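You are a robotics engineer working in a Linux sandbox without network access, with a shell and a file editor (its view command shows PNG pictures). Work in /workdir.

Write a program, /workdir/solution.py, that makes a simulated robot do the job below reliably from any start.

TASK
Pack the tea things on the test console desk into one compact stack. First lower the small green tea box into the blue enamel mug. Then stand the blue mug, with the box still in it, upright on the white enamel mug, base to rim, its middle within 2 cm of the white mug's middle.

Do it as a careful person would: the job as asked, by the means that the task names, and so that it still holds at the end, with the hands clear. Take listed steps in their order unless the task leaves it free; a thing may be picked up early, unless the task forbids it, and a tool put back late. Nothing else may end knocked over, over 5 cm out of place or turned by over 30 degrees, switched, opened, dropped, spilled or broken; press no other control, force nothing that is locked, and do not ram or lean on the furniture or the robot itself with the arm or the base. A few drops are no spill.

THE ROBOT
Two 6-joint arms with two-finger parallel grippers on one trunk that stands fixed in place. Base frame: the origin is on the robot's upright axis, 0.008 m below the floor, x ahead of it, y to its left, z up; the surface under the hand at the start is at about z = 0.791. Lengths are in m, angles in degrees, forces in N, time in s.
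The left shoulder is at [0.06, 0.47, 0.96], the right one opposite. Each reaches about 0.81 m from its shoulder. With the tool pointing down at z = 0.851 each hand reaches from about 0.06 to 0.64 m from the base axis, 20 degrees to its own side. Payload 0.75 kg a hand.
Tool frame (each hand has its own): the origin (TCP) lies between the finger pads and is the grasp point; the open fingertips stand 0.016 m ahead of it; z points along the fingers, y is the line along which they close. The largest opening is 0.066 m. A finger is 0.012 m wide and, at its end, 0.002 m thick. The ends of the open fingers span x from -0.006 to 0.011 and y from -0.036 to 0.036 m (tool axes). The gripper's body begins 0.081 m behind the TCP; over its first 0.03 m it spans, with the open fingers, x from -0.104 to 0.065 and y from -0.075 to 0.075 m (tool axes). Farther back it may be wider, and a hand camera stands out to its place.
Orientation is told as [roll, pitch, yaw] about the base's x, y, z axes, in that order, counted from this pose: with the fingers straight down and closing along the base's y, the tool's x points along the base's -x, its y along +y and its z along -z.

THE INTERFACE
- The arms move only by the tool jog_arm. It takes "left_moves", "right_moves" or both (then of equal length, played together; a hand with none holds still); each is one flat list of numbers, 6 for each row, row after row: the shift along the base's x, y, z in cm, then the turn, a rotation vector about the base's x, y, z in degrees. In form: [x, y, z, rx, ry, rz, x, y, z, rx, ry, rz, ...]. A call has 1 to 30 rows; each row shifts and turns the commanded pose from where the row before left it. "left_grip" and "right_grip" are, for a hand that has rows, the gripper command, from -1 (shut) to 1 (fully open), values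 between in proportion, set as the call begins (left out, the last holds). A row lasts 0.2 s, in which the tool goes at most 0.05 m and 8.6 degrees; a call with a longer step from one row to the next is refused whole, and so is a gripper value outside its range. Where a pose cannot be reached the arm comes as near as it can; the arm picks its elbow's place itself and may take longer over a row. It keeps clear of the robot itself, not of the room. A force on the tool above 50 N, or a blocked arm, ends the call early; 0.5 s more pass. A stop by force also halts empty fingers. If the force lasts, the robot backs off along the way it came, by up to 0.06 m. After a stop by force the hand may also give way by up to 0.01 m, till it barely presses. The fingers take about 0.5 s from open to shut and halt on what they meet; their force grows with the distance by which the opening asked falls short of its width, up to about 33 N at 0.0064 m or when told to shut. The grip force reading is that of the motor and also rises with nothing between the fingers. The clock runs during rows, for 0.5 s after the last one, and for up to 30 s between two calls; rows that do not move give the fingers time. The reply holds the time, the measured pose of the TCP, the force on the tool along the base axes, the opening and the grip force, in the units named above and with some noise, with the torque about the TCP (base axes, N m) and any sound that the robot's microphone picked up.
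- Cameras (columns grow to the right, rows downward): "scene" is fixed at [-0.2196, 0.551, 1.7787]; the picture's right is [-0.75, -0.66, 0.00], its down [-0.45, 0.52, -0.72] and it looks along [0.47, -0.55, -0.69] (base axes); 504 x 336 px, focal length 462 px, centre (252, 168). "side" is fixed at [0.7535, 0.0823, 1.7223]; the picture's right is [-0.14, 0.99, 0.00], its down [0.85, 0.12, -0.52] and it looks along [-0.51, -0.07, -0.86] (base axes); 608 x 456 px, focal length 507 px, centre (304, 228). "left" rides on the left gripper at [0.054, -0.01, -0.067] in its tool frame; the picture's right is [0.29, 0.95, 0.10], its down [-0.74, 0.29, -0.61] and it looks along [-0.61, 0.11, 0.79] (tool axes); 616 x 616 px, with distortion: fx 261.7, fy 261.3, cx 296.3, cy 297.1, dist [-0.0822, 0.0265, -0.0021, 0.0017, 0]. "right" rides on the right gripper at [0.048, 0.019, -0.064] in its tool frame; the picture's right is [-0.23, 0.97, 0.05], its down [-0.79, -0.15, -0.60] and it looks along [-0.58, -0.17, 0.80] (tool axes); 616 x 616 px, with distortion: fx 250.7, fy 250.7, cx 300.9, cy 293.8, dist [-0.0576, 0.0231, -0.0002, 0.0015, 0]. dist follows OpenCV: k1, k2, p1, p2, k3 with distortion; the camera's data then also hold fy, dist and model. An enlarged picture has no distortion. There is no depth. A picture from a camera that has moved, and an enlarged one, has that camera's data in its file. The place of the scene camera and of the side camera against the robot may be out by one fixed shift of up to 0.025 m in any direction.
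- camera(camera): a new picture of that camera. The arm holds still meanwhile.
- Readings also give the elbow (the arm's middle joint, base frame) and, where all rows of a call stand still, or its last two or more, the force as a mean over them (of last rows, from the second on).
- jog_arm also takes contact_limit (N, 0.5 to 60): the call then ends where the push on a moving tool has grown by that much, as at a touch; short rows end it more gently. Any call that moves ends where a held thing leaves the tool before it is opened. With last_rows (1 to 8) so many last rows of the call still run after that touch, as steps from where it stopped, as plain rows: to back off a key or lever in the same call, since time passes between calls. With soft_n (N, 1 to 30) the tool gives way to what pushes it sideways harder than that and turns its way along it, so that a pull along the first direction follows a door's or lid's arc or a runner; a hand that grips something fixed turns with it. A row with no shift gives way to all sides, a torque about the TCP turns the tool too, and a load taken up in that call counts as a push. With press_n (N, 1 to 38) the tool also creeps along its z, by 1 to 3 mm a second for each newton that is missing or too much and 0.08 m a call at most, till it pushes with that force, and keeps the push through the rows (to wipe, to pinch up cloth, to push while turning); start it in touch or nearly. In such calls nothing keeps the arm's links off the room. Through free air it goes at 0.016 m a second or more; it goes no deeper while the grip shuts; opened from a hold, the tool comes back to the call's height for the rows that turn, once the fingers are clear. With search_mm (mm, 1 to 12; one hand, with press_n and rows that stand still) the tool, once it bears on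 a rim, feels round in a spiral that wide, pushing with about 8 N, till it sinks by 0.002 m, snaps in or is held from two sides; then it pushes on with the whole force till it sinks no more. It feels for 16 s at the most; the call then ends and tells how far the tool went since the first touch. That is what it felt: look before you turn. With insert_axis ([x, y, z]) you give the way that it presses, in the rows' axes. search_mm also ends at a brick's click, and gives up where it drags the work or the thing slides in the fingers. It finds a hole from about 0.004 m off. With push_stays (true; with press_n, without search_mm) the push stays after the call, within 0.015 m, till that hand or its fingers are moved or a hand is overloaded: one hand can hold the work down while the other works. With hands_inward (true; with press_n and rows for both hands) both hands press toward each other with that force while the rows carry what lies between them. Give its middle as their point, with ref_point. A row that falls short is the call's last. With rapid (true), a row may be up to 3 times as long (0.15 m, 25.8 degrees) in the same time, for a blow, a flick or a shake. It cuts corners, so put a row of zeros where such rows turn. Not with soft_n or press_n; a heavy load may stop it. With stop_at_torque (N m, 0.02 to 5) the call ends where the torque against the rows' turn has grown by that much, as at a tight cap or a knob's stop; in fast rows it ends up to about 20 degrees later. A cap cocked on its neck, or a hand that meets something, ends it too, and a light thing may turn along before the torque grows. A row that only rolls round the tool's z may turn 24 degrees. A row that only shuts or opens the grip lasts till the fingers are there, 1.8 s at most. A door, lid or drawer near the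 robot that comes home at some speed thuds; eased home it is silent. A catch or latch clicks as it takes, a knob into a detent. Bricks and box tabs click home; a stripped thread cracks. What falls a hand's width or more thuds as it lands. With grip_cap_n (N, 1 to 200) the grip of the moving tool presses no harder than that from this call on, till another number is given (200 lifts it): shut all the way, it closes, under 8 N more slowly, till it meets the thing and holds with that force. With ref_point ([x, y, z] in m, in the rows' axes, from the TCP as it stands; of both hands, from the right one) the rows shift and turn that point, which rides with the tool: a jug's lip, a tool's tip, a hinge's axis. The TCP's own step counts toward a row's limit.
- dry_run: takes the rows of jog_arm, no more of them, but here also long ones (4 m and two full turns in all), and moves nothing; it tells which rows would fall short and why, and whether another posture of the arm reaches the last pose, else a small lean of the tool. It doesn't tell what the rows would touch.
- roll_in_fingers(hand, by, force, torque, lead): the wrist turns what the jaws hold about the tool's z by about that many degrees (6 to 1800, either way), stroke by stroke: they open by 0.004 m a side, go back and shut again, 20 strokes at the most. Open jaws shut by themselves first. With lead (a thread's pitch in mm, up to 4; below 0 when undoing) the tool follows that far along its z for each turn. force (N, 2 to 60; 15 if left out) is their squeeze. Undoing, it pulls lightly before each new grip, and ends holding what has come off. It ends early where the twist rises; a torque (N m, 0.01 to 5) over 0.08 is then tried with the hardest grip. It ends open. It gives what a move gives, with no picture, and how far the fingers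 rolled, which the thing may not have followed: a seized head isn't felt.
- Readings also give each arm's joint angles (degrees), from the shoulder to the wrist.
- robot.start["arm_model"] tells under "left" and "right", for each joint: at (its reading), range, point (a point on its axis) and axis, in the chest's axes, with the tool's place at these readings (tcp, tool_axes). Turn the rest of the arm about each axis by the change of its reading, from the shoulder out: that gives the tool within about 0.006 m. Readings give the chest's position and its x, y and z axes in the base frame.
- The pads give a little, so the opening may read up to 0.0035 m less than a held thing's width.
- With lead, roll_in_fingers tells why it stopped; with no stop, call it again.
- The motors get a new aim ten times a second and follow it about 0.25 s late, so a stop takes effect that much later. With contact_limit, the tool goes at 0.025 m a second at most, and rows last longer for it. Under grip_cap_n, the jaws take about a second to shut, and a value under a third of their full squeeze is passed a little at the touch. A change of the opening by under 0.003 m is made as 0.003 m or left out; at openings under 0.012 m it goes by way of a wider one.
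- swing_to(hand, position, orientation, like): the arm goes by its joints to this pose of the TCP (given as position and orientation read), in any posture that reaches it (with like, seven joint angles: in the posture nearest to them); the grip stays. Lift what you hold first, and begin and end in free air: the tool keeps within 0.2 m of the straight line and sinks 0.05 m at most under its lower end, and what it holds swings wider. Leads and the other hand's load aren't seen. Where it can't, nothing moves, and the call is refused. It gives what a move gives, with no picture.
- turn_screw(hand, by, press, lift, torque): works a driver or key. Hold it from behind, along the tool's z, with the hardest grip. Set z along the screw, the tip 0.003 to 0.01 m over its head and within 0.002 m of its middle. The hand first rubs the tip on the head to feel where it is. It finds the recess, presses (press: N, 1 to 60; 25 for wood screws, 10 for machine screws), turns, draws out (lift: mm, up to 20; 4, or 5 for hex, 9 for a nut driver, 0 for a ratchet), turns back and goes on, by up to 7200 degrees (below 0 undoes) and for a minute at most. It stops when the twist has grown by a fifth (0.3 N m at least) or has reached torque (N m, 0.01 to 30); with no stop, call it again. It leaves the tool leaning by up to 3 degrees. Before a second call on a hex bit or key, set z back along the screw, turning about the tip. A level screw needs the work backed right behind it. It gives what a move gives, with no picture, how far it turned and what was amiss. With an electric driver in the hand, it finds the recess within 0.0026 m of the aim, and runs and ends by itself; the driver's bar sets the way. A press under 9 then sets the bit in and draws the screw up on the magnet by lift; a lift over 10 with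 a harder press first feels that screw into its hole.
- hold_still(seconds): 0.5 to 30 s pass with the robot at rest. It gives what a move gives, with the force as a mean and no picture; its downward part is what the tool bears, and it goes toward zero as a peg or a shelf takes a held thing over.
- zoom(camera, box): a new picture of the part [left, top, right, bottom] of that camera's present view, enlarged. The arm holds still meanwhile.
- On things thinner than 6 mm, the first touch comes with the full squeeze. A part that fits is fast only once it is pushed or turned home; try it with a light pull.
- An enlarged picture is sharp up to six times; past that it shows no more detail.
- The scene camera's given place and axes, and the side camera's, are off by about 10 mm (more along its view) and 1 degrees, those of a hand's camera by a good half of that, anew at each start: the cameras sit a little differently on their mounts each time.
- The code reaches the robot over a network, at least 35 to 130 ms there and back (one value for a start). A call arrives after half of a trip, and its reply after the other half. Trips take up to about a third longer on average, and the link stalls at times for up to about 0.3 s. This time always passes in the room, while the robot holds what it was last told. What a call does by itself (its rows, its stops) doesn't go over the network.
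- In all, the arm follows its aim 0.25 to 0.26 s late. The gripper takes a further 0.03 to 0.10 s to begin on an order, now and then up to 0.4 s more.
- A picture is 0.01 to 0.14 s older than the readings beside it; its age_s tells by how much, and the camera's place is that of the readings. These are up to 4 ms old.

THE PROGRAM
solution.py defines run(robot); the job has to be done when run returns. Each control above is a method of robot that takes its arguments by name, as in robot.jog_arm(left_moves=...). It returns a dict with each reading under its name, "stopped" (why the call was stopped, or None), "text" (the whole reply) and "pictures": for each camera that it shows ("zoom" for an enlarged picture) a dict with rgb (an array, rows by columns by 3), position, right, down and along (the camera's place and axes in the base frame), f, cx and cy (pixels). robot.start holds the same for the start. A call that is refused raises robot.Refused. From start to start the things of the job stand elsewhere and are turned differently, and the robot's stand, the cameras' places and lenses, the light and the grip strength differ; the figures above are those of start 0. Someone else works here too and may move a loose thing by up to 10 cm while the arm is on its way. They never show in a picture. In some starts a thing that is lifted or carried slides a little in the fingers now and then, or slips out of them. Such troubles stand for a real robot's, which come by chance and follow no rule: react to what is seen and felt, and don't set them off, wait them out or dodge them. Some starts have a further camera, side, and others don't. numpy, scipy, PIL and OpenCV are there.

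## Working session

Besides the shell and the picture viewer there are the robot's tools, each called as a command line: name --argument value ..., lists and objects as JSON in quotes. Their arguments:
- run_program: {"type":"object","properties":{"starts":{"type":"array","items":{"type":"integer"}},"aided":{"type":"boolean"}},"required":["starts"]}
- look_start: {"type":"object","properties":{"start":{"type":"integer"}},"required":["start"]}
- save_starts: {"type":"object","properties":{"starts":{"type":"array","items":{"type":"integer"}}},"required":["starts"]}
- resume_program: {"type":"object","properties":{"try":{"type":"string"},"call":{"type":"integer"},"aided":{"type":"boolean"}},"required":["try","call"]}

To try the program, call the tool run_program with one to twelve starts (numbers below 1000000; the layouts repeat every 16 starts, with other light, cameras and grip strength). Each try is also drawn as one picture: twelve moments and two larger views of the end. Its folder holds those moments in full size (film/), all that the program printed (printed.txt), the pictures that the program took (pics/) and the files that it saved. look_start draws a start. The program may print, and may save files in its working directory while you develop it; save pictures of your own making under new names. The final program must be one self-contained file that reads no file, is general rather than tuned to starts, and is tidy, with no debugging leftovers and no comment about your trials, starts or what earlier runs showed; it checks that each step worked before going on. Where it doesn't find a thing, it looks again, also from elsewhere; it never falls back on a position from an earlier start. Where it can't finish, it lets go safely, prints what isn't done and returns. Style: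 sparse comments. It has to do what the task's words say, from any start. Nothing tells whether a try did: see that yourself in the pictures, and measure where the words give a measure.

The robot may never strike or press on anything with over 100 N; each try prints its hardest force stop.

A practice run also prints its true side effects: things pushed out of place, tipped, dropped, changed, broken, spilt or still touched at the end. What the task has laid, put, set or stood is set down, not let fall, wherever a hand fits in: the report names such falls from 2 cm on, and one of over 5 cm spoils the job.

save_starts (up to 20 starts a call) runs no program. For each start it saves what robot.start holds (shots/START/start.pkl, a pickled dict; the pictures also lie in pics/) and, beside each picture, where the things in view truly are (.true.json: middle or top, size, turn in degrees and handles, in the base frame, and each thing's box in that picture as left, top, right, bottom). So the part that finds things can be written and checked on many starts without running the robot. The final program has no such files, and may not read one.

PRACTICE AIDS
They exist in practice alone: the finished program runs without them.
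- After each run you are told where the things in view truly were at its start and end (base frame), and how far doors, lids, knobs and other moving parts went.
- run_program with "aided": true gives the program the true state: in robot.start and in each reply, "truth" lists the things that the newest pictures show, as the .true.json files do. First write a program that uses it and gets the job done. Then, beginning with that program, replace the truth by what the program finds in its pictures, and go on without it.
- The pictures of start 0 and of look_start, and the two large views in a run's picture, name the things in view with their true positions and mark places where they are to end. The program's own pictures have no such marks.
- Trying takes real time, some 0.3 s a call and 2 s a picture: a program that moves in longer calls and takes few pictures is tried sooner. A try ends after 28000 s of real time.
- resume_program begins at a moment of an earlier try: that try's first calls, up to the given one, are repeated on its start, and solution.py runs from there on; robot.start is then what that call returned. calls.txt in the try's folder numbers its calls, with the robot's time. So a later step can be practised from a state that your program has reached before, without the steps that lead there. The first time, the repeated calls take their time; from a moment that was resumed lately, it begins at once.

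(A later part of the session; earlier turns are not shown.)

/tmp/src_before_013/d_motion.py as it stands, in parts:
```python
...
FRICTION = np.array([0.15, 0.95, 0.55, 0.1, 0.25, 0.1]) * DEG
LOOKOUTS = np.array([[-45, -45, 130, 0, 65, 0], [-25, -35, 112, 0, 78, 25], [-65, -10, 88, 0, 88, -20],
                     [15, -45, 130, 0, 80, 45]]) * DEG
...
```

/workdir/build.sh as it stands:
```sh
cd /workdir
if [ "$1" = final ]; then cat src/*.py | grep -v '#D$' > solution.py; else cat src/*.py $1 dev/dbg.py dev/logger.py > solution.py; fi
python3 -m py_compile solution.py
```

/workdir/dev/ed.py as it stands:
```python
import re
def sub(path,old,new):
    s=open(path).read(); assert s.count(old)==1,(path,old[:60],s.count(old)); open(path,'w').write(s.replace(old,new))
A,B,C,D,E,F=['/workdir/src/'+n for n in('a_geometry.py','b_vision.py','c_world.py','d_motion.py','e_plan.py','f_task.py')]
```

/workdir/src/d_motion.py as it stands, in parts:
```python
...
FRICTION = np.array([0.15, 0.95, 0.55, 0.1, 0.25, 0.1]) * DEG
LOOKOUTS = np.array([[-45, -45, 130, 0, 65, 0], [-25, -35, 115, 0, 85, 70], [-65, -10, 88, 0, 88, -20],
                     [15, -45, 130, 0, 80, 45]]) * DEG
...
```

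```bash
cd /workdir && cat src/a_geometry.py src/b_vision.py
```

```text
"""Lower the tea box into the blue mug, then stand the blue mug on the white mug.

Outline models of the things are fitted to every camera that sees them. A Kalman filter joins
these fits and learns on the way how far the cameras and the arms are from their readings.
"""
import contextlib
import itertools
from collections import namedtuple

import cv2
import numpy as np
from scipy.ndimage import gaussian_filter1d, maximum_filter1d
from scipy.optimize import minimize
from scipy.spatial import ConvexHull, cKDTree
from scipy.spatial.transform import Rotation

DEG = np.pi / 180
HANDS = ("left", "right")
SIDE = {"left": 1, "right": -1}
OTHER = {"left": "right", "right": "left"}
UP = np.array([0.0, 0.0, 1.0])
TOOL_DOWN = np.diag([-1.0, 1.0, -1.0])
FULL_OPENING = 0.066

# Proportions of the things at size 1; the size itself is measured.
MUG_HEIGHT, STACK_STEP = 0.0842, 0.08
RIM_RADIUS, RIM_LEVEL, RIM_WIDTH = 0.0452, 0.084, 0.0027
WALL_OUTER, WALL_INNER, MUG_FLOOR = 0.0435, 0.0408, 0.006
HANDLE_OFFSET = 0.016  #D
HANDLE = np.array([[51, 0, 73], [55, 0, 74], [64, 0, 74], [72, 0, 69], [76.5, 0, 60], [76, 0, 50], [71, 0, 40],
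                   [63, 0, 31], [52, 0, 24]]) / 1000
BOX_HALF = np.array([0.0292, 0.0186, 0.0451])
FLASK_RADIUS, FLASK_HEIGHT = 0.033, 0.215
DESK_HEIGHT = 0.78
PANEL_LEAN = 11 * DEG


# ---------------------------------------------------------------- geometry

def turn(vector):
    return cv2.Rodrigues(np.asarray(vector, float))[0]


def about(axis, angle):
    """Rotation matrices about a coordinate axis; the angle may be an array."""
    angle = np.asarray(angle, float)
    i, j = (axis + 1) % 3, (axis + 2) % 3
    R = np.zeros(angle.shape + (3, 3))
    R[..., axis, axis] = 1
    R[..., i, i] = R[..., j, j] = np.cos(angle)
    R[..., j, i] = np.sin(angle)
    R[..., i, j] = -R[..., j, i]
    return R


def frame(position=(0, 0, 0), R=np.eye(3)):
    position = np.asarray(position, float)
    T = np.zeros(np.broadcast_shapes(position.shape[:-1], R.shape[:-2]) + (4, 4))
    T[..., :3, :3], T[..., :3, 3], T[..., 3, 3] = R, position, 1
    return T


def inverse(T):
    return np.linalg.inv(T)


def apply(T, points):
    return points @ np.swapaxes(T[..., :3, :3], -1, -2) + T[..., None, :3, 3]


def point(T, local):
    return T[..., :3, :3] @ np.asarray(local, float) + T[..., :3, 3]


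def shifted(T, by):
    return frame(T[..., :3, 3] + by, T[..., :3, :3])


def nudge(T, by):
    return frame(T[:3, 3] + by[:3], turn(by[3:]) @ T[:3, :3])


def gap(A, B):
    """The nudge that takes pose B to pose A."""
    return np.r_[A[:3, 3] - B[:3, 3], Rotation.from_matrix(A[:3, :3] @ B[:3, :3].T).as_rotvec()]


def norm(v):
    return np.linalg.norm(v, axis=-1)


def unit(v):
    return v / np.maximum(norm(v), 1e-12)[..., None]


def wrap(angle):
    return (angle + np.pi) % (2 * np.pi) - np.pi


def yaw_of(T):
    return np.arctan2(T[..., 1, 0], T[..., 0, 0])


def tilt_of(T):
    return np.arccos(np.clip(T[2, 2], -1, 1))


def levelled(R):
    """The nearest orientation that has one of its axes upright."""
    axis = R[:, np.abs(R[2]).argmax()]
    return turn(unit(np.cross(axis * axis[2], UP)) * np.arccos(min(abs(axis[2]), 1))) @ R


def ring(radius, z, count):
    a = np.arange(count) * 2 * np.pi / count
    return np.stack([radius * np.cos(a), radius * np.sin(a), np.full(count, z)], 1)


def corners(low, high):
    return np.array(list(itertools.product(*zip(low, high))), float)


def spread(across, up, tilt, yaw):
    return np.array([across, across, up, tilt * DEG, tilt * DEG, yaw * DEG])


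class Solid:
    """A convex body, for clearances and for what hides what."""

    def __init__(self, vertices):
        self.hull = ConvexHull(vertices)
        self.planes = np.unique(self.hull.equations.round(6), axis=0)

    def points(self, step):
        ends = self.hull.points[self.hull.simplices[:, [0, 1, 1, 2, 2, 0]]].reshape(-1, 2, 3)
        return np.unique(np.concatenate([np.linspace(a, b, int(norm(b - a) / step) + 2) for a, b in ends]).round(5), axis=0)

    def distance(self, points):
        return (points @ self.planes[:, :3].T + self.planes[:, 3]).max(-1)

    def blocks(self, eye, points, margin):
        start = self.planes[:, :3] @ eye + self.planes[:, 3] - margin
        slope = (points - eye) @ self.planes[:, :3].T
        cross = -start / np.where(np.abs(slope) < 1e-12, 1e-12, slope)
        return np.where(slope < 0, cross, 0).max(-1).clip(0) < np.where(slope >= 0, cross, 1).min(-1).clip(None, 1)


def block(low, high):
    return Solid(corners(low, high))


def post(radius, height):
    return Solid(np.r_[ring(radius, 0, 12), ring(radius, height, 12)])


# ---------------------------------------------------------------- the robot's body

FINGER_TIP = np.array([[7.2, 0, 16.6], [-2.5, 0, 16.6], [7.2, 2.2, 16.6], [-2.5, 2.2, 16.6]]) / 1000
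FINGER_KNEE = np.array([[19.3, 5.8, -41], [-23, 5.8, -41], [19.3, 26.8, -41], [-23, 26.8, -41]]) / 1000
FINGER_ROOT = corners((-0.027, 0.006, -0.076), (0.028, 0.036, -0.05))
FINGERS = {side: [Solid(np.r_[FINGER_KNEE, end] * (1, side, 1)) for end in (FINGER_TIP, FINGER_ROOT)] for side in (-1, 1)}
BRACKET = np.array([[-102, 24, -81], [-119, 24, -125], [-75, 24, -145], [-60, 24, -97], [-30, 14, -100], [-30, 14, -135]]) / 1000
PALM = [Solid(np.r_[corners((-0.021, -0.076, -0.095), (0.021, 0.076, -0.074)),
                    corners((-0.035, -0.012, -0.095), (0.035, 0.012, -0.074))]),
        Solid(np.r_[BRACKET, BRACKET * (1, -1, 1)]),
        block((-0.034, -0.034, -0.225), (0.034, 0.034, -0.095))]
HAND_CAMERA = block((-0.012, -0.012, -0.024), (0.012, 0.012, 0.002))
LINK = block((-0.032, -0.036, -0.02), (0.032, 0.036, 0.3))
STAND = block((-0.2, -0.62, 0.79), (0.2, 0.62, 0.835))


def hand_solids(tool, opening):
    fingers = [(tool @ frame((0, side * opening / 2, 0)), solid) for side in (-1, 1) for solid in FINGERS[side]]
    return fingers + [(tool, solid) for solid in PALM]


class Arm:
    """Kinematics of one arm, from the model in the start reading."""

    def __init__(self, hand, start):
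        model = start["arm_model"][hand]
        points = np.array(model["point"])
        self.hand, self.easy_reach = hand, 0.56
        self.signs = np.where([1, 0, 0, 1, 0, 1], np.sign(model["axis"][0][2]), 1)
        self.limits = np.sort(np.delete(model["range"], 2, 0) * DEG * self.signs[:, None], 1)
        self.shoulder = points[1] + start["chest position"]
        upper = points[3] - points[1]
        self.upper, self.fore = norm(upper), norm(points[5] - points[3])
        self.tool = norm(model["tcp"] - points[5])
        self.crank = np.arctan2(np.cross(model["axis"][1], UP) @ upper, upper[2]) - model["at"][1] * DEG

    def joints(self, reading):
        return np.delete(reading[self.hand + "_joint angles"], 2) * DEG * self.signs

    def links(self, q):
        """Frames of the upper arm, the forearm and the tool."""
        base = about(2, q[..., 0])
        upper = frame(self.shoulder, base @ about(1, q[..., 1] + self.crank))
        fore = frame(point(upper, self.upper * UP), base @ about(1, q[..., 1] + q[..., 2]))
        R = fore[..., :3, :3] @ about(2, q[..., 3]) @ about(1, q[..., 4]) @ about(2, q[..., 5])
        return upper, fore, frame(point(fore, self.fore * UP) + self.tool * R[..., 2], R)

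    def forward(self, q):
        return self.links(q)[2]

    def reach(self, T):
        """How far out from the shoulder the hand's weight hangs."""
        return norm((point(T, -self.tool / 2 * UP) - self.shoulder)[..., :2])

    def solve(self, T):
        """Elbow-up joint angles for tool poses, and the reach that is left over."""
        wrist = point(T, -self.tool * UP) - self.shoulder
        a, b, d = self.upper, self.fore, norm(wrist)
        heading = np.arctan2(wrist[..., 1], wrist[..., 0])
        lean = np.arctan2(norm(wrist[..., :2]), wrist[..., 2]) - np.arccos(np.clip((a * a + d * d - b * b) / (2 * a * d), -1, 1))
        fore = lean + np.arccos(np.clip((d * d - a * a - b * b) / (2 * a * b), -1, 1))
        W = np.swapaxes(about(2, heading) @ about(1, fore), -1, -2) @ T[..., :3, :3]
        q = np.stack([heading, lean - self.crank, fore - lean + self.crank, np.arctan2(W[..., 1, 2], W[..., 0, 2]),
                      np.arccos(np.clip(W[..., 2, 2], -1, 1)), np.arctan2(W[..., 2, 1], -W[..., 2, 0])], -1)
        return q, a + b - d


def read_pose(reading, hand):
    R = Rotation.from_euler("xyz", reading[hand + "_orientation"], degrees=True).as_matrix()
    return frame(reading[hand + "_position"], R @ TOOL_DOWN)


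# ---------------------------------------------------------------- pictures

class View:
    """One picture with its lens and the colour channels that the outlines are sought in."""

    def __init__(self, camera, picture):
        self.camera = camera
        axes = np.stack([picture["right"], picture["down"], picture["along"]], 1)
        self.given = frame(picture["position"], Rotation.from_matrix(axes).as_matrix())
        self.focal = np.array([picture["f"], picture.get("fy", picture["f"])])
        self.centre = np.array([picture["cx"], picture["cy"]]) - 0.5
        self.dist = picture.get("dist")
        self.height, self.width = picture["rgb"].shape[:2]
        rgb = cv2.GaussianBlur(np.asarray(picture["rgb"], np.float32), (0, 0), 0.6)
        few = rgb[::4, ::4].reshape(-1, 3)
        plain = few[(np.ptp(few, axis=1) < 0.25 * few.max(1)) & (few.mean(1) > 80)]
        rgb /= np.percentile(plain, 60, axis=0).astype(np.float32) if len(plain) > 50 else 128
        r, g, b = np.moveaxis(rgb, 2, 0).copy()
        grey = (r + g + b) / 3
        level = grey + 0.12

        def ramp(value, low, high):
            return np.clip((value - low) / (high - low), 0, 1)

        self.channels = {
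            "r": r, "b": b, "grey": grey,
            "dark": ramp(-grey, -0.9, -0.1),
            "carton": ramp(((r + g) / 2 - b) / level, 0.12, 0.42),
            "green": ramp((g - b) / level, 0.22, 0.36) * ramp((g - r) / level, -0.08, -0.02),
            "blue": ramp((b - r) / level, 0.08, 0.36),
            "bluish": ramp((b - r) / level, -0.04, 0.3),
            "tea": ramp((r - np.maximum(g, b)) / level, 0.08, 0.22),
        }

    def pixels(self, points):
        """Pixels of points given in the camera's axes; those behind it land far outside."""
        depth = points[..., 2]
        x, y = (np.where(depth > 0.005, points[..., i] / np.maximum(depth, 0.005), 9).clip(-9, 9) for i in (0, 1))
        if self.dist is not None:
            k1, k2, p1, p2, k3 = self.dist
            r2 = np.minimum(x * x + y * y, 5)
            bend = 1 + r2 * (k1 + r2 * (k2 + r2 * k3))
            x, y = (x * bend + 2 * p1 * x * y + p2 * (r2 + 2 * x * x),
                    y * bend + 2 * p2 * x * y + p1 * (r2 + 2 * y * y))
        return np.stack([x, y], -1) * self.focal + self.centre

    def shows(self, pixels):
        return ((pixels >= 2) & (pixels <= (self.width - 3, self.height - 3))).all(-1)

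    def sample(self, channel, pixels):
        flat = pixels.reshape(-1, 2).astype(np.float32)
        padded = np.pad(flat, ((0, 1024 - len(flat) % 1024), (0, 0))).reshape(-1, 1024, 2)
        values = cv2.remap(self.channels[channel], padded, None, cv2.INTER_LINEAR, borderMode=cv2.BORDER_REPLICATE)
        return values.ravel()[:len(flat)].reshape(pixels.shape[:-1])


def along_edges(starts, ends, step):
    counts = np.maximum(norm(ends - starts) // step, 1).astype(int)
    share = np.concatenate([(np.arange(n) + 0.5) / n for n in counts])[:, None]
    starts, ends = np.repeat(starts, counts, 0), np.repeat(ends, counts, 0)
    return starts + share * (ends - starts), unit(ends - starts)


def silhouette(vertices, eye):
    """Edges round a convex body, running clockwise in the picture of an eye."""
    ahead = unit(vertices.mean(0) - eye)
    right = unit(np.cross((0.3, 0.5, 0.81), ahead))
    rays = vertices - eye
    flat = np.stack([rays @ right, rays @ np.cross(ahead, right)], 1) / np.maximum(rays @ ahead, 1e-3)[:, None]
    hull = vertices[cv2.convexHull((1000 * flat).astype(np.float32), returnPoints=False)[:, 0]]
    return hull, np.roll(hull, -1, 0)


BOX_VERTICES = np.concatenate([corners(-half, half) for half in BOX_HALF - 0.003 * (1 - np.eye(3))])
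MUG_VERTICES = np.concatenate([ring(radius, z, 48) for radius, z in (
    (WALL_OUTER - 0.007, 0), (WALL_OUTER - 0.002, 0.003), (WALL_OUTER, 0.009), (WALL_OUTER, MUG_HEIGHT))])


def outline(name, eye, size):
    """Pieces (points, tangents, channel, is a dark line) of a thing's outline as an eye sees it.

    For the fingers, the size is their opening.
    """
    if name == "fingers":
        starts = np.array([FINGER_KNEE[1], FINGER_TIP[1], FINGER_TIP[2]]) + (0, size / 2, 0)
        ends = np.array([FINGER_TIP[1], FINGER_TIP[0], FINGER_KNEE[2]]) + (0, size / 2, 0)
        return [(*along_edges(np.r_[starts, ends * (1, -1, 1)], np.r_[ends, starts * (1, -1, 1)], 0.002), "dark", False)]
    if name == "box":
        return [(*along_edges(*silhouette(BOX_VERTICES * size, eye), 0.003), "carton", False)]
    rim = ring(RIM_RADIUS * size, RIM_LEVEL * size, 90)
    pieces = [(rim, unit(np.cross(UP, rim)), {"blue": "b", "white": "r"}.get(name, "grey"), True)]
    if name == "blue":
        points, tangents = along_edges(*silhouette(MUG_VERTICES * size, eye), 0.005)
        crossing = points + (eye - points) * ((rim[0, 2] - points[:, 2]) / (eye[2] - points[:, 2]))[:, None]
        clear = (norm(crossing[:, :2]) > (RIM_RADIUS + 0.005) * size) & (points[:, 2] < rim[0, 2] - 0.01)
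        pieces.append((points[clear], tangents[clear], "bluish", False))
    return pieces


class Edges:
    """Edge strength along the normals of an outline, and how the outline moves with the pose."""

    def __init__(self, view, name, pose, size, hidden, reach):
        self.reach = reach
        parts = []
        for local, tangents, channel, is_line in outline(name, inverse(pose)[:3, 3], size):
            points = apply(pose, local)
            pixels = view.pixels(points)
            seen = view.shows(pixels) & ~hidden(points)
            points, pixels, tangents = points[seen], pixels[seen], tangents[seen] @ pose[:3, :3].T
            motion = (view.pixels(points[:, None] + 1e-5 * np.eye(3)) - pixels[:, None]) / 1e-5
            along = unit(np.einsum("ni,nij->nj", tangents, motion))
            normals = along[:, ::-1] * (1, -1)
            shift = np.einsum("nij,nj->ni", motion, normals)
            step = np.maximum(0.5, 0.0003 * norm(shift))[:, None]

            def profile(at):
                ticks = (at + np.arange(-reach - 2, reach + 3) * step)[..., None] * normals[:, None]
                return sum(view.sample(channel, (pixels + k * step * along)[:, None] + ticks) for k in (-2, 0, 2)) / 3

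            if is_line:
                half = np.maximum(1.1, RIM_WIDTH * size * norm(shift) / 2)[:, None]
                inner, outer = profile(-half), profile(half)
                drop, rise = (inner[:, :-4] - inner[:, 4:]).clip(0), (outer[:, 4:] - outer[:, :-4]).clip(0)
                bead = (inner[:, 4:] + outer[:, :-4] + profile(0)[:, 2:-2]) / 3
                dark = np.clip(3.5 * (1 - bead / np.maximum(inner[:, :-4], outer[:, 4:]).clip(0.1)), 0, 1)
                # The far side of a rim shows best by its inner edge, the near side by its outer edge.
                facing = -(unit(local[seen] * (1, 1, 0)) @ pose[:3, :3].T * unit(points)).sum(1)
                near = np.clip(facing / 0.3, 0, 1)[:, None]
                strength = dark * (np.sqrt(drop * rise) + np.minimum(0.1, near * rise + (1 - near) * 0.6 * drop)) / 0.08
            else:
                values = profile(0)
                strength = (values[:, :-4] - values[:, 4:]).clip(0) / 0.15
            parts.append((strength, np.c_[shift, np.cross(points - pose[:3, 3], shift)] / step,
                          np.full(len(step), is_line), pixels))
        self.strength, self.slopes, self.is_line, self.pixels = map(np.concatenate, zip(*parts))

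    def search(self, root, widths, random):
        """The nudge, out of those that are likely, that lays most of the outline on edges."""
        best = np.zeros(6)
        response = self.strength ** 2 / (self.strength ** 2 + 1.5)
        rows = np.arange(len(response))
        for width in widths:
            trials = best + width * random.normal(size=(900, 6)) @ root.T
            trials[0] = best
            blur = max(1.0, 0.2 * width * np.median(norm(self.slopes @ root)))
            soft = gaussian_filter1d(maximum_filter1d(response, int(blur) * 2 + 1), blur)
            soft[:, [0, -1]] = 0
            at = np.rint(trials @ self.slopes.T + self.reach).astype(int).clip(0, 2 * self.reach)
            best = trials[np.argsort(soft[rows, at].sum(1))[-3:]].mean(0)
        return best

    def peaks(self):
        ticks = np.arange(-self.reach, self.reach + 1)
        at = (self.strength * np.exp(-0.5 * (ticks / self.reach) ** 2))[:, 1:-1].argmax(1) + 1
        before, top, after = (self.strength[np.arange(len(at)), at + k] for k in (-1, 0, 1))
        fine = np.clip(0.5 * (after - before) / np.maximum(2 * top - before - after, 1e-6), -1, 1)
        return ticks[at] + fine, top


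def turning_about(centre, pose, across, depth, tilt):
    """Covariance of a pose in a camera's axes that is unsure about a centre; depth is a share."""
    ray = point(pose, centre)
    covariance, lever = np.diag(spread(across, across, tilt, tilt) ** 2), np.eye(6)
    covariance[:3, :3] += np.outer(ray, ray) * depth ** 2
    lever[:3, 3:] = np.cross(np.eye(3), pose[:3, 3] - ray).T
    return lever @ covariance @ lever.T


class Sighting:
    """A thing's pose in a camera's axes, fitted near a guess, and how firmly the picture holds it."""

    def __init__(self, view, name, guess, size, covariance, hidden, seed=0):
        self.view, self.name, self.size, self.pose = view, name, size, guess
        self.expected = self.matched = self.quality = 0
        root = np.linalg.cholesky(covariance)
        random = np.random.default_rng(seed)
        for reach, widths in ((70, (1.4, 0.7, 0.35)), (30, (0.5, 0.25, 0.12, 0.06))):
            edges = Edges(view, name, self.pose, size, hidden, reach)
            self.expected = max(self.expected, len(edges.slopes))
            if len(edges.slopes) < 14:
                return
            self.pose = nudge(self.pose, edges.search(root, widths, random))
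        prior = np.zeros((7, 7))
        prior[:6, :6], prior[6, 6] = 0.5 * inverse(root), 1.0
        for reach in (10, 7, 5, 5):
            edges = Edges(view, name, self.pose, size, hidden, reach)
            offsets, strength = edges.peaks()
            strong = strength > 1
            if strong.sum() < 14:
                return
            # The last column lets colour edges lie a little outside or inside the true outline.
            slopes = np.c_[edges.slopes, ~edges.is_line]
            away, step = np.r_[gap(self.pose, guess), 0], np.zeros(7)
            for tolerance in (reach, 4, 2.5, 2.5):
                closeness = strong * np.clip(1 - ((offsets - slopes @ step) / tolerance) ** 2, 0, 1)
                weights = closeness * 1.6 * np.sqrt(min(1, 14 / strong.sum()))
                step = np.linalg.lstsq(np.r_[slopes * weights[:, None], prior],
                                       np.r_[offsets * weights, -prior @ away], rcond=None)[0]
            self.pose = nudge(self.pose, step[:6])
        self.expected, self.matched = len(offsets), int((closeness > 0.35).sum())
        self.quality = np.mean(closeness * np.minimum(strength / 3, 1)) - 0.004 * norm(prior @ away) ** 2
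        rows = np.c_[slopes[:, 6], slopes[:, :6], slopes[:, :6] @ step[:6] - offsets] * weights[:, None]
        reduced = np.linalg.qr(np.r_[rows, np.eye(8)[:1]], mode="r")[1:7, 1:]
        centre = RIM_LEVEL * size * UP * (name not in ("box", "fingers"))
        model_error = reduced[:, :6] @ turning_about(centre, self.pose, 0.0003, 0.005, 0.6) @ reduced[:, :6].T
        reduced = np.linalg.solve(np.linalg.cholesky(np.eye(6) + model_error), reduced)
        self.weight, self.offset = reduced[:, :6], reduced[:, 6]

    @property
    def share(self):
        return self.matched / max(self.expected, 1)

    @property
    def good(self):
        return self.matched >= 18 and self.share >= 0.55 + 5 / self.matched

    def misfit(self, pose, size):
        return self.weight @ gap(frame(pose[:3, 3] * self.size / size, pose[:3, :3]), self.pose) + self.offset


def desk_grid(step):
    return np.stack(np.meshgrid(np.arange(0.1, 0.85, step), np.arange(-0.6, 0.6, step), 0.0, indexing="ij"), -1)[:, :, 0]


def summits(score, apart, count):
    score = score.copy()
    for _ in range(count):
        i, j = np.unravel_index(score.argmax(), score.shape)
        yield i, j, score[i, j]
        score[max(i - apart, 0):i + apart + 1, max(j - apart, 0):j + apart + 1] = -np.inf


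def dark_rings(view, camera, level, size):
    """Places of level dark rings, as a rim of the given size would have to lie to look so."""
    step, pad = 0.002, 34
    grid = desk_grid(step) + level * UP
    pixels = view.pixels(apply(inverse(camera), grid))
    flat = np.pad(view.sample("r", pixels) * view.shows(pixels), pad + 3)
    rows, cols = grid.shape[:2]

    def cut(image, margin, di, dj, border):
        return image[margin + di:margin + di + rows + 2 * border, margin + dj:margin + dj + cols + 2 * border]

    directions = ring(1, 0, 32)[:, :2]
    lines = []
    for di, dj in np.rint(2.6 * directions[:16]).astype(int):
        sides = np.array([cut(flat, 3, di, dj, pad), cut(flat, 3, -di, -dj, pad)]) - cut(flat, 3, 0, 0, pad)
        line = 0.6 * np.clip(sides.min(0) / 0.08 - 0.1, 0, 1) + 0.4 * np.clip(sides.max(0) / 0.16 - 0.3, 0, 1)
        lines.append(cv2.dilate(line, np.ones((3, 3))))
    lines = [line - 0.9 * cv2.blur(line, (15, 15)) for line in lines]
    radii = RIM_RADIUS * size * np.linspace(0.78, 1.28, 12)
    scores = np.array([sum(cut(lines[k % 16], pad, di, dj, 0) for k, (di, dj) in
                           enumerate(np.rint(radius / step * directions).astype(int))) / 32 for radius in radii])
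    eye = camera[:3, 3]
    return [eye + (grid[i, j] - eye) * RIM_RADIUS * size / radii[scores[:, i, j].argmax()]
            for i, j, score in summits(scores.max(0), 12, 5) if score > 0.25]
```

```bash
cd /workdir && cat src/c_world.py
```

```text
# ---------------------------------------------------------------- the estimate of the scene

PLAY = np.array([0.0007] * 3 + [0.25 * DEG] * 3)
FLASK = post(FLASK_RADIUS, FLASK_HEIGHT)
CLUTTER_STEP = 0.007


class World:
    """Kalman filter over the things' poses and size and the errors of the cameras and arms."""

    def __init__(self, start):
        self.reading = start
        self.arms = {hand: Arm(hand, start) for hand in HANDS}
        self.mounts = {hand: inverse(read_pose(start, hand)) @ View(hand, start["pictures"][hand]).given for hand in HANDS}
        self.slots, self.things, self.flasks, self.panel, self.clutter = {}, {}, [], None, -1
        self.x, self.P = np.zeros(0), np.zeros((0, 0))
        self.renew("desk", [0.07, 0.006, 0.025])
        for camera in start["pictures"]:
            self.renew(camera, spread(0.005, 0.005, 0.6, 0.6) if camera in HANDS else spread(0.018, 0.018, 1.0, 1.0))
        for hand in HANDS:
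            self.renew(hand + " joints", np.array([1.4, 0.9, 0.9, 3.0, 3.0, 3.0, 0.4, 0.7]) * DEG)
            self.renew(hand + " play", PLAY)
        for name in LABELS:
            self.renew(name, PLAY)

    def renew(self, key, sigma):
        if key not in self.slots:
            self.slots[key] = np.arange(len(sigma)) + len(self.x)
            self.x, self.P = np.pad(self.x, (0, len(sigma))), np.pad(self.P, (0, len(sigma)))
        slot = self.slots[key]
        self.x[slot] = self.P[slot] = self.P[:, slot] = 0
        self.loosen(key, sigma)

    def loosen(self, key, sigma):
        self.P[self.slots[key], self.slots[key]] += np.square(sigma)

    def value(self, key):
        return self.x[self.slots[key]]

    def put(self, name, pose, sigma, holder="desk"):
        self.things[name] = holder, inverse(self.base(holder)) @ pose
        self.renew(name, sigma)

    def size(self, name="mug"):
        return 0.96 + self.x[0] + self.x[1] * (name == "box")

    def desk(self):
        return DESK_HEIGHT * self.size() + self.x[2]

    def over_desk(self, points):
        return self.panel is None or (self.panel[:3, 3] - points) @ self.panel[:3, 0] > 0

    def joint_error(self, hand, q):
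        error = self.value(hand + " joints")
        return error[:6] + (0, error[6] * np.sin(q[1]), 0, 0, error[7] * np.sin(q[1] + q[2] + q[4]), 0)

    def tool(self, hand, read=None):
        """Where the tool truly is."""
        read = read_pose(self.reading, hand) if read is None else read
        arm = self.arms[hand]
        q = arm.solve(read)[0]
        true, model = arm.forward(np.array([q + self.joint_error(hand, q), q]))
        return nudge(true @ inverse(model) @ read, self.value(hand + " play"))

    def base(self, holder):
        if holder == "desk":
            return frame(self.desk() * UP)
        return self.tool(holder) if holder in HANDS else self.pose(holder)

    def chain(self, name):
        """The thing and, in turn, whatever bears it."""
        return [name] + (self.chain(self.things[name][0]) if name in self.things else [])

    def borne_by(self, holder):
        return [name for name in self.things if holder in self.chain(name)]

    def apart_from(self, holder):
        return [name for name in self.things if holder not in self.chain(name)]

    def forget(self, name):
        for each in self.borne_by(name):
            del self.things[each]

    def pose(self, name):
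        if name not in self.things:
            raise Setback(f"the {LABELS[name]} is not where it was expected")
        holder, anchor = self.things[name]
        return self.base(holder) @ nudge(anchor, self.value(name))

    def mount(self, hand):
        return nudge(self.mounts[hand], self.value(hand))

    def camera(self, view):
        if view.camera not in HANDS:
            return nudge(view.given, self.value(view.camera))
        return self.tool(view.camera, view.given @ inverse(self.mounts[view.camera])) @ self.mount(view.camera)

    def opening(self, hand):
        return self.reading[hand + "_gripper_width"]

    def expect(self, view, name):
        """A thing's pose in the camera's axes, and its size."""
        if name == "fingers":
            return inverse(self.mount(view.camera)), self.opening(view.camera)
        return inverse(self.camera(view)) @ self.pose(name), self.size(name)

    def linearise(self, view, name, function):
        keys = [view.camera]
        if name != "fingers":
            *things, holder = self.chain(name)
            hands = {view.camera, holder}.intersection(HANDS)
            keys += ["desk"] + things + [hand + part for hand in hands for part in (" joints", " play")]
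        value, slopes = function(*self.expect(view, name)), np.zeros((6, len(self.x)))
        for i in np.concatenate([self.slots[key] for key in keys]):
            self.x[i] += 1e-6
            slopes[:, i] = (function(*self.expect(view, name)) - value) / 1e-6
            self.x[i] -= 1e-6
        return value, slopes

    def robot_solids(self, hand):
        tool, arm = self.tool(hand), self.arms[hand]
        upper, fore, _ = arm.links(arm.solve(tool)[0])
        return hand_solids(tool, self.opening(hand)) + [(upper, LINK), (fore, LINK)]

    def hider(self, view, name, margin=0.0015):
        """A test of which points, in the camera's axes, lie behind something other than the thing."""
        camera, size = self.camera(view), self.size()
        others = {other: self.pose(other) for other in self.things if other != name}
        solids = [(np.eye(4), STAND)] + [(frame(foot), FLASK) for foot in self.flasks]
        if name != "fingers":
            solids += self.robot_solids("left") + self.robot_solids("right")
            solids += [(self.tool(hand) @ self.mount(hand), HAND_CAMERA) for hand in HANDS if hand != view.camera]
        if "box" in others:
            solids.append((others.pop("box"), block(-BOX_HALF * size, BOX_HALF * size)))
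        solids = [(inverse(pose) @ camera, solid) for pose, solid in solids]
        mugs = [inverse(pose) @ camera for pose in others.values()]

        def hidden(points):
            out = np.zeros(len(points), bool)
            for T, solid in solids:
                out |= solid.blocks(T[:3, 3], apply(T, points), margin)
            for T in mugs:
                eye, rays = T[:3, 3], apply(T, points) - T[:3, 3]
                a, b = norm(rays[:, :2]) ** 2 + 1e-12, rays[:, :2] @ eye[:2]
                for radius in (WALL_OUTER * size - 0.001, RIM_RADIUS * size + 0.002):
                    root = b * b - a * (eye[:2] @ eye[:2] - radius ** 2)
                    for sign in (-1, 1):
                        share = (-b + sign * np.sqrt(np.abs(root))) / a
                        z = eye[2] + share * rays[:, 2]
                        out |= (root > 0) & (share > 0) & (share < 1) & (z > 0.004) & (z < MUG_HEIGHT * size + 0.003)
            return out

        return hidden

    def sight(self, view, name):
        pose, size = self.expect(view, name)
        _, slopes = self.linearise(view, name, lambda T, s: gap(frame(T[:3, 3] * size / s, T[:3, :3]), pose))
        covariance = slopes @ self.P @ slopes.T + np.diag(spread(0.001, 0.001, 0.5, 0.5) ** 2)
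        hidden, fits = self.hider(view, name), []
        while len(fits) < 5 and not any(fit.quality > 0.75 for fit in fits):
            fits.append(Sighting(view, name, pose, size, covariance, hidden, len(fits)))
        return max(fits, key=lambda fit: fit.quality)

    def absorb(self, sightings):
        """Update the estimate; returns the sightings that agree with it."""
        sightings = [s for s in sightings if s.good]
        before, root = self.x.copy(), np.linalg.cholesky(self.P)
        while sightings:
            z = np.zeros(len(before))
            for _ in range(3):
                misfits, slopes = map(np.concatenate, zip(*[self.linearise(s.view, s.name, s.misfit) for s in sightings]))
                A = slopes @ root
                target, weights = A @ z - misfits, np.ones(len(misfits))
                for _ in range(8):
                    information = A.T @ (A * weights[:, None]) + np.eye(len(z))
                    z = np.linalg.solve(information, A.T @ (weights * target))
                    errors = ((A @ z - target).reshape(-1, 6) ** 2).sum(1)
                    weights = np.repeat(0.6 / (1 + errors / 15), 6)
                step = before + root @ z - self.x
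                self.x += step
                if np.abs(step).max() < 0.01:
                    break
            if errors.max() < 200:
                half = root @ np.linalg.cholesky(inverse(information))
                self.P = half @ half.T
                break
            del sightings[errors.argmax()]
            self.x = before.copy()
        return sightings

    def observe(self, views, names, trusted=True):
        """Fit the things near where they are expected; returns those that are not there. Trusted ones may be hidden."""
        def found(name, among):
            expected = sum(s.expected for s in sightings if s.name == name and s.expected > 24)
            return (trusted + sum(s.matched for s in among if s.name == name and s.good)) / (1 + expected)

        sightings = [self.sight(view, name) for view in views for name in names]
        held = self.absorb([s for s in sightings if found(s.name, sightings) > 0.3])
        seen = {s.name for s in held}
        held += self.absorb([self.sight(s.view, s.name) for s in sightings if s not in held and s.name in seen])
        dbg_sightings(self, sightings, held)  #D
        return [name for name in names if found(name, held) < 0.45 and sum(s.name == name for s in held) < 2]


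# ---------------------------------------------------------------- finding things afresh

def wall_colour(sighting):
    """Which mug a rim belongs to, or None where too little of its outside shows."""
    view, pose, size = sighting.view, sighting.pose, sighting.size
    wall = np.concatenate([ring(WALL_OUTER * size, z * size, 36) for z in (0.02, 0.035, 0.05)])
    facing = (unit(wall * (1, 1, 0)) * unit(inverse(pose)[:3, 3] - wall)).sum(1) > 0.2
    pixels = view.pixels(apply(pose, wall[facing]))
    pixels = pixels[view.shows(pixels)]
    if len(pixels) < 8:
        return None
    if view.sample("blue", pixels).mean() > 0.55:
        return "blue"
    plain = (view.sample("grey", pixels) > 0.55) & (view.sample("blue", pixels) < 0.4)
    return "white" if plain.mean() > 0.6 else None


def is_thin(sighting):
    """Whether a ring has bright enamel close beside it, unlike a coiled lead or a pattern of keys."""
    rings = [ring(RIM_RADIUS * sighting.size + aside, RIM_LEVEL * sighting.size, 60) for aside in (-0.004, 0.004)]
    pixels = sighting.view.pixels(apply(sighting.pose, np.array(rings)))
    return np.median(sighting.view.sample("b", pixels).max(0)[sighting.view.shows(pixels).any(0)]) > 0.62


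def rim_sightings(world, view):
    """All mug rims in a picture, each with the place where that mug stands on the desk."""
    camera, size = world.camera(view), world.size()
    eye, level, top = camera[:3, 3], world.desk() + RIM_LEVEL * size, RIM_LEVEL * size * UP
    hidden = world.hider(view, "mug")
    for centre in dark_rings(view, camera, level, size):
        guess = inverse(camera) @ frame(centre - top)
        sighting = max((Sighting(view, kind, guess, size, turning_about(top, guess, 0.003, 0.04, 2.5), hidden)
                        for kind in ("mug", "white")), key=lambda fit: fit.quality)
        if sighting.good and sighting.matched > 35 and is_thin(sighting):
            ray = point(camera @ sighting.pose, top) - eye
            growth = eye[2] / (level - ray[2])
            if abs(growth - 1) < 0.18:
                yield sighting, np.r_[(eye + growth * ray)[:2], world.desk()]


def find_by_rim(world, views, name):
    """Once the other mug is known, a rim will do even if the colour of its wall does not show."""
    taken = [world.pose(other)[:3, 3] for other in world.things if other != "box"]
    rims = [(s, foot, wall_colour(s)) for view in views for s, foot in rim_sightings(world, view)
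            if world.over_desk(foot) and all(norm(foot - each) > 0.05 for each in taken)]

    def group(place):
        return [s for s, foot, colour in rims if norm(foot - place) < 0.06 and colour in (name, None)]

    def worth(place):
        return sum(s.matched * s.quality ** 2 for s in group(place))

    places = [foot for _, foot, colour in rims if colour == name or (colour is None and taken)]
    for _ in range(2):
        if places:
            place = max(places, key=worth)
            places = [each for each in places if norm(each - place) > 0.06]
            world.put(name, frame(place), spread(0.04, 0.0002, 0.1, 0.1))
            for sighting in group(place):
                sighting.name = name
            if worth(place) > 20 and world.absorb(group(place)):
                yield


def colour_votes(world, views, channel, heights, combine=np.mean, erosion=1):
    """The places of the desk over which the cameras agree best that something small has a colour."""
    grid, layers = desk_grid(0.004) + world.desk() * UP, []
    for height in heights:
        pixels = [view.pixels(apply(inverse(world.camera(view)), grid + height * UP)) for view in views]
        votes = np.array([cv2.erode(view.sample(channel, p) * view.shows(p), np.ones((erosion, erosion)))
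                          for view, p in zip(views, pixels)])
        layers.append(cv2.GaussianBlur(votes.sum(0) - 0.8 * votes.max(0), (0, 0), 3))
    score = cv2.morphologyEx(combine(layers, axis=0), cv2.MORPH_TOPHAT, np.ones((41, 41))) * world.over_desk(grid)
    return [(grid[i, j], value) for i, j, value in summits(score, 18, 3)]


class Blob:
    """Lays a convex body, less any opening in it, over a colour in several pictures at once."""

    def __init__(self, world, views, worth, *shapes):
        self.shapes, self.cameras = shapes, [(view, inverse(world.camera(view))) for view in views]
        for view in views:
            view.channels["area"] = np.cumsum(worth(view.channels), 1, np.float32)

    def uncovered(self, pose):
        total = 0
        for (view, camera), (vertices, sign) in itertools.product(self.cameras, zip(self.shapes, (1, -1))):
            T = camera @ pose
            pixels = view.pixels(apply(T, along_edges(*silhouette(vertices, inverse(T)[:3, 3]), 0.003)[0]))
            pixels = pixels.clip(0, (view.width - 1, view.height - 1))
            rise = (np.roll(pixels[:, 1], -1) - np.roll(pixels[:, 1], 1)) / 2
            total -= sign * view.sample("area", pixels) @ rise * abs(T[2, 3]) ** 3 / norm(T[:3, 3]) / view.focal[0] ** 2
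        return 1e4 * total

    def improve(self, pose, axes):
        basis = np.diag([0.008] * 3 + [12 * DEG] * 3)[axes]
        best = minimize(lambda d: self.uncovered(nudge(pose, d @ basis)), np.zeros(len(axes)), method="Nelder-Mead",
                        bounds=[(-6, 6)], options={"initial_simplex": np.eye(len(axes) + 1)[:, 1:], "xatol": 0.1, "fatol": 0.2})
        return nudge(pose, best.x @ basis)


def blob_of(world, views, name):
    own, other = ("carton", "blue") if name == "box" else ("blue", "carton")

    def worth(colours):
        may_hide = np.maximum(0.95 * colours[other], 0.65 * (colours["dark"] > 0.5))
        return colours[own] - (1 - colours[own]) * (1 - may_hide)

    shapes = [BOX_VERTICES] if name == "box" else [MUG_VERTICES[::2], ring(WALL_OUTER, MUG_HEIGHT, 24)]
    return Blob(world, views, worth, *(shape * world.size(name) for shape in shapes))


def find_by_blue(world, views, name):
    """The mug may stand on the desk, on the other mug, or askew on something else."""
    blob, poses = blob_of(world, views, name), []
    for level in (0, STACK_STEP * world.size()):
        for foot, _ in colour_votes(world, views, "blue", level + np.array([0.01, 0.025, 0.04])):
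            poses.append(blob.improve(frame(foot + level * UP), [0, 1]))
    for pose in sorted((pose for pose in poses if world.over_desk(pose[:3, 3])), key=blob.uncovered)[:2]:
        world.put(name, pose, spread(0.005, 0.001, 0.5, 0.1))
        yield
        world.put(name, blob.improve(pose, [0, 1, 2, 3, 4]), spread(0.005, 0.005, 6, 0.1))
        yield


def find_by_green(world, views, name):
    size, blob, poses = world.size(name), blob_of(world, views, name), []
    feet = [foot for foot, votes in colour_votes(world, views, "green", (0.012, 0.03, 0.05, 0.07)) if votes > 0.08]
    if "blue" in world.things:
        floor = point(world.pose("blue"), MUG_FLOOR * UP)
        feet = [floor if norm(foot - floor) < WALL_INNER else foot for foot in feet] + [floor]
    for foot, face in itertools.product(feet, (np.eye(3), about(0, np.pi / 2), about(1, np.pi / 2))):
        centre = foot + np.abs(face[2]) @ BOX_HALF * size * UP
        turned = sorted(frame(centre, about(2, np.arange(8) * np.pi / 8) @ face), key=blob.uncovered)
        poses += [blob.improve(pose, [0, 1, 5]) for pose in turned[:2]]

    def fit(pose):
        world.put(name, pose, sigma)
        sightings = [world.sight(view, name) for view in views]
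        return sum(s.matched for s in sightings if s.good) / (1 + sum(s.expected for s in sightings)), sightings

    for sigma in (spread(0.004, 0.001, 0.3, 5), spread(0.004, 0.004, 5, 5)):
        poses = sorted((pose for pose in poses if world.over_desk(pose[:3, 3])), key=blob.uncovered)[:6]
        if poses:
            share, sightings = fit(max(poses[:4], key=lambda pose: fit(pose)[0]))
            if share > 0.6 and world.absorb(sightings):
                yield
        poses = [blob.improve(pose, list(range(6))) for pose in poses]


# A finder puts the thing into the world at one likely pose after another, and yields at each.
FINDERS = {"blue": (find_by_rim, find_by_blue), "white": (find_by_rim,), "box": (find_by_green,)}


def regain(world, views, name):
    """A second try for a thing that is not quite in its place; a held one may have slid or swung far."""
    holder, pose = world.things[name][0], world.pose(name)
    if holder not in HANDS:
        world.loosen(name, spread(0.003, 0.001, 3, 2))
        return not world.observe(views, [name])
    blob, axes = blob_of(world, views, name), list(range(6 if name == "box" else 5))
    for guess in (blob.improve(blob.improve(pose, axes), axes), pose):
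        world.put(name, guess, spread(0.006, 0.006, 8, 8), holder)
        if not world.observe(views, [name], trusted=False):
            return True
    return False


def find_handle(world, views, name):
    """Turn a mug's model to where the pictures show its handle."""
    pose, size = world.pose(name), world.size()
    yaws = np.arange(120) * 3 * DEG
    points = apply(pose @ frame(R=about(2, yaws)), along_edges(HANDLE[:-1], HANDLE[1:], 0.003)[0] * size)
    score = np.zeros(len(yaws))
    for view in views:
        local = apply(inverse(world.camera(view)), points)
        pixels = view.pixels(local)
        seen = view.shows(pixels) & ~world.hider(view, "handle")(local.reshape(-1, 3)).reshape(len(yaws), -1)
        along = np.gradient(pixels, axis=1)
        pitch = 0.001 * view.focal[0] / np.abs(local[..., 2:])
        ticks = pixels[:, :, None] + np.arange(-9, 10)[:, None] * (unit(along)[..., ::-1] * (1, -1) * pitch)[:, :, None]
        values = gaussian_filter1d(view.sample("r", ticks), 0.8, axis=1)
        edges = np.clip(np.abs(values[..., 2:] - values[..., :-2]) / 0.07 - 0.2, 0, 1)
        colour = view.sample("blue", pixels) if name == "blue" else view.sample("grey", pixels) > 0.5
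        weights = seen * norm(along / pitch) / 3
        score += (weights * (colour * edges[..., :8].max(-1) * edges[..., 9:].max(-1) - 0.35)).mean(1)
    score = gaussian_filter1d(score, 1.5, mode="wrap")
    holder, anchor = world.things[name]
    world.things[name] = holder, anchor @ frame(R=about(2, yaws[score.argmax()]))
    dbg("handle", name, round(score.max(), 2), round(np.roll(score, -score.argmax())[10:-10].max(), 2))  #D


def find_clutter(world, views):
    """Map where the desk shows as anything but plain; what is hidden now stays as it was seen before."""
    grid, votes = desk_grid(CLUTTER_STEP) + world.desk() * UP, 0
    for view in views:
        local = apply(inverse(world.camera(view)), grid)
        pixels = view.pixels(local)
        seen = view.shows(pixels)
        seen[seen] = ~world.hider(view, "desk", margin=0.008)(local[seen])
        marked = np.max([view.sample(channel, pixels) for channel in ("dark", "carton", "blue", "tea")], axis=0)
        votes += seen * np.sign(cv2.morphologyEx(marked, cv2.MORPH_CLOSE, np.ones((3, 3))) - 0.47)
    votes[clearance(world, grid[:, :, None], world.borne_by("desk"), -1) < 0.005] = -1
    world.clutter = cv2.blur(np.float32(votes + 0.5 * np.sign(world.clutter)), (4, 4))


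def find_flasks(world, views):
    """Glass hardly shows, so a flask is found by the tea in it."""
    votes = colour_votes(world, views, "tea", (0.015, 0.035, 0.055), np.min, erosion=5)
    tea = np.r_[ring(0.028, 0.005, 16), ring(0.028, 0.075, 16)] * world.size()
    blob = Blob(world, views, lambda colours: colours["tea"] - 0.2, tea)
    world.flasks = [blob.improve(frame(foot), [0, 1])[:3, 3] for foot, value in votes if value > max(0.15, 0.55 * votes[0][1])]
    dbg("flask", np.array(world.flasks) * 1000, [round(float(v), 2) for f, v in votes])  #D


def past_fingers(world, view):
    """Mask of the part of a picture that the camera's own fingers leave free."""
    mask = np.ones((view.height, view.width), np.float32)
    if view.camera in HANDS:
        for pose, solid in hand_solids(*world.expect(view, "fingers"))[:4]:
            pixels = view.pixels(apply(pose, solid.points(0.001)))
            if view.shows(pixels).any():
                cv2.fillConvexPoly(mask, cv2.convexHull(pixels[view.shows(pixels)].astype(np.int32)), 0)
    return mask


def find_panel(world, views):
    """The console's leaning back panel, as the plane behind the things on which upright edges agree best."""
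    places = np.array([world.pose(name)[:3, 3] for name in world.things])
    middle = np.r_[places[:, :2].mean(0), world.desk()]
    cameras = [inverse(world.camera(view)) for view in views]
    grid = np.stack(np.meshgrid(0.0, np.arange(-0.55, 0.55, 0.01), np.arange(0.11, 0.56, 0.014), indexing="ij"), -1)[0]
    for view, camera in zip(views, cameras):
        blur = 0.005 * view.focal[0] / norm(point(camera, middle))
        view.channels.update(soft=cv2.GaussianBlur(view.channels["b"], (0, 0), blur), free=past_fingers(world, view))

    def plane(yaw, behind):
        normal = about(2, yaw)[:, 0]
        return frame(middle + normal * (behind + ((places - middle) @ normal).max()), about(2, yaw) @ about(1, PANEL_LEAN))

    def discord(guess):
        details, others, panel = [], -1, plane(*guess)
        for view, camera in zip(views, cameras):
            pixels = view.pixels(apply(camera @ panel, grid))
            values, in_front = view.sample("soft", pixels), np.clip(-inverse(camera @ panel)[0, 3] / 0.2, 0, 1)
            weight = in_front * cv2.erode(view.sample("free", pixels) * view.shows(pixels), np.ones((7, 3)))
            details.append(weight * np.tanh((values - cv2.blur(values, (1, 7))) / 0.05))
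            others += weight
        return np.sum(np.square(details) * (1 + 0.25 * others.clip(0))) - np.sum(sum(details) ** 2)

    guesses = np.stack(np.meshgrid(np.arange(-68, 69, 3) * DEG, np.arange(0.02, 0.3, 0.008), indexing="ij"), -1)
    simplex = np.array([[0, 0], [2 * DEG, 0], [0, 0.005]])
    fits = [minimize(discord, guesses[i, j], method="Nelder-Mead", options={"initial_simplex": guesses[i, j] + simplex, "maxfev": 30})
            for i, j, _ in summits(-np.apply_along_axis(discord, -1, guesses), 3, 5)]
    best = min(fits, key=lambda fit: fit.fun)
    world.panel = plane(*best.x)
    dbg("panel", round(best.x[0] / DEG, 1), round(world.panel[:3, 3] @ about(2, best.x[0])[:, 0], 3), round(best.fun), round(min([f.fun for f in fits if norm((f.x - best.x) * (0.2, 1)) > 0.025] + [0]) / best.fun, 2))  #D
```

```bash
cd /workdir && grep -n "LOOKOUTS = " -A1 src/d_motion.py && python3 - <<'E'
exec(open('/workdir/dev/ed.py').read())
s=open(D).read()
if "[-25, -35, 112, 0, 78, 25]" in s:
    sub(D,"[-25, -35, 112, 0, 78, 25]","[-25, -35, 115, 0, 85, 70]")
E
grep -n "LOOKOUTS = " -A1 src/d_motion.py; ./build.sh && wc -l solution.py
```

```text
4:LOOKOUTS = np.array([[-45, -45, 130, 0, 65, 0], [-25, -35, 112, 0, 78, 25], [-65, -10, 88, 0, 88, -20],
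5-                     [15, -45, 130, 0, 80, 45]]) * DEG
4:LOOKOUTS = np.array([[-45, -45, 130, 0, 65, 0], [-25, -35, 115, 0, 85, 70], [-65, -10, 88, 0, 88, -20],
5-                     [15, -45, 130, 0, 80, 45]]) * DEG
1741 solution.py
```

run_program --starts '[209,213]' --aided true

```text
start 209: the program ran to its end; ended at 311 s after 290 calls; force stops 1, the hardest at 50 N; side effects: none; picture: runs/020_start209/film.png
truly, at the start (base frame, m): small tea box middle [0.56, 0.062, 0.85], turned -93.0 degrees; enamel mug middle [0.406, 0.116, 0.848], turned -49.0 degrees; enamel mug middle [0.344, -0.174, 0.848], turned -79.0 degrees; lid middle [0.591, 0.323, 0.989], turned -116.0 degrees; glass tea flask middle [0.591, 0.323, 0.903], turned -116.0 degrees; keyboard middle [0.537, -0.233, 0.818], turned -94.0 degrees
truly, at the end (base frame, m): 
truly, parts that move: test console line selector turns from 0 (shut) to 120 (open) degrees: 60 at the start, 60 to 60 on the way, 60 at the end; test console log button slides from 0 (shut) to 4 (open) mm: -0 at the start, -0 to -0 on the way, -0 at the end
Trying again: the tea box or the blue mug is not where it was expected
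Starting over: the right arm can't lift the blue mug this far out
Done: the tea box is in the blue mug
Done: the blue mug stands on the white mug

start 213: the program ran to its end; ended at 177 s after 168 calls; force stops 0; side effects: none; picture: runs/020_start213/film.png
truly, at the start (base frame, m): small tea box middle [0.449, -0.05, 0.773], turned -158.0 degrees; enamel mug middle [0.296, 0.08, 0.77], turned -46.0 degrees; enamel mug middle [0.221, -0.324, 0.77], turned -91.0 degrees; lid middle [0.429, 0.19, 0.899], turned -145.0 degrees; test console line selector middle [0.464, -0.454, 0.85], turned to 60.0 degrees (shut 0.0, open 120.0); test console log button middle [0.456, -0.552, 0.84], slid to -0.0 (shut 0.0, open 0.004); test console print button middle [0.452, -0.61, 0.84], slid to -0.0 (shut 0.0, open 0.004); glass tea flask middle [0.429, 0.19, 0.821], turned -145.0 degrees; test console clear button middle [0.447, -0.668, 0.84], slid to -0.0 (shut 0.0, open 0.004); test console all stop button middle [0.442, -0.731, 0.84], slid to -0.0 (shut 0.0, open 0.004); keyboard middle [0.38, -0.304, 0.745], turned -94.0 degrees; computer mouse middle [0.301, -0.736, 0.749], turned -137.0 degrees
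truly, at the end (base frame, m): small tea box middle [0.226, -0.312, 0.851], turned -95.0 degrees; enamel mug middle [0.223, -0.323, 0.844], turned -83.0 degrees; enamel mug middle [0.221, -0.324, 0.77], turned -91.0 degrees; lid middle [0.429, 0.19, 0.899], turned -145.0 degrees; test console line selector middle [0.464, -0.454, 0.85], turned to 60.0 degrees (shut 0.0, open 120.0); keyboard middle [0.38, -0.304, 0.745], turned -94.0 degrees; glass tea flask middle [0.429, 0.19, 0.821], turned -145.0 degrees
truly, parts that move: test console line selector turns from 0 (shut) to 120 (open) degrees: 60 at the start, 60 to 60 on the way, 60 at the end; test console log button slides from 0 (shut) to 4 (open) mm: -0 at the start, -0 to -0 on the way, -0 at the end; test console print button slides from 0 (shut) to 4 (open) mm: -0 at the start, -0 to -0 on the way, -0 at the end; test console clear button slides from 0 (shut) to 4 (open) mm: -0 at the start, -0 to -0 on the way, -0 at the end; test console all stop button slides from 0 (shut) to 4 (open) mm: -0 at the start, -0 to -0 on the way, -0 at the end; test console computer door turns from 0 (shut) to 100 (open) degrees: 0 at the start, 0 to 0 on the way, 0 at the end
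Done: the tea box is in the blue mug
Done: the blue mug stands on the white mug
```

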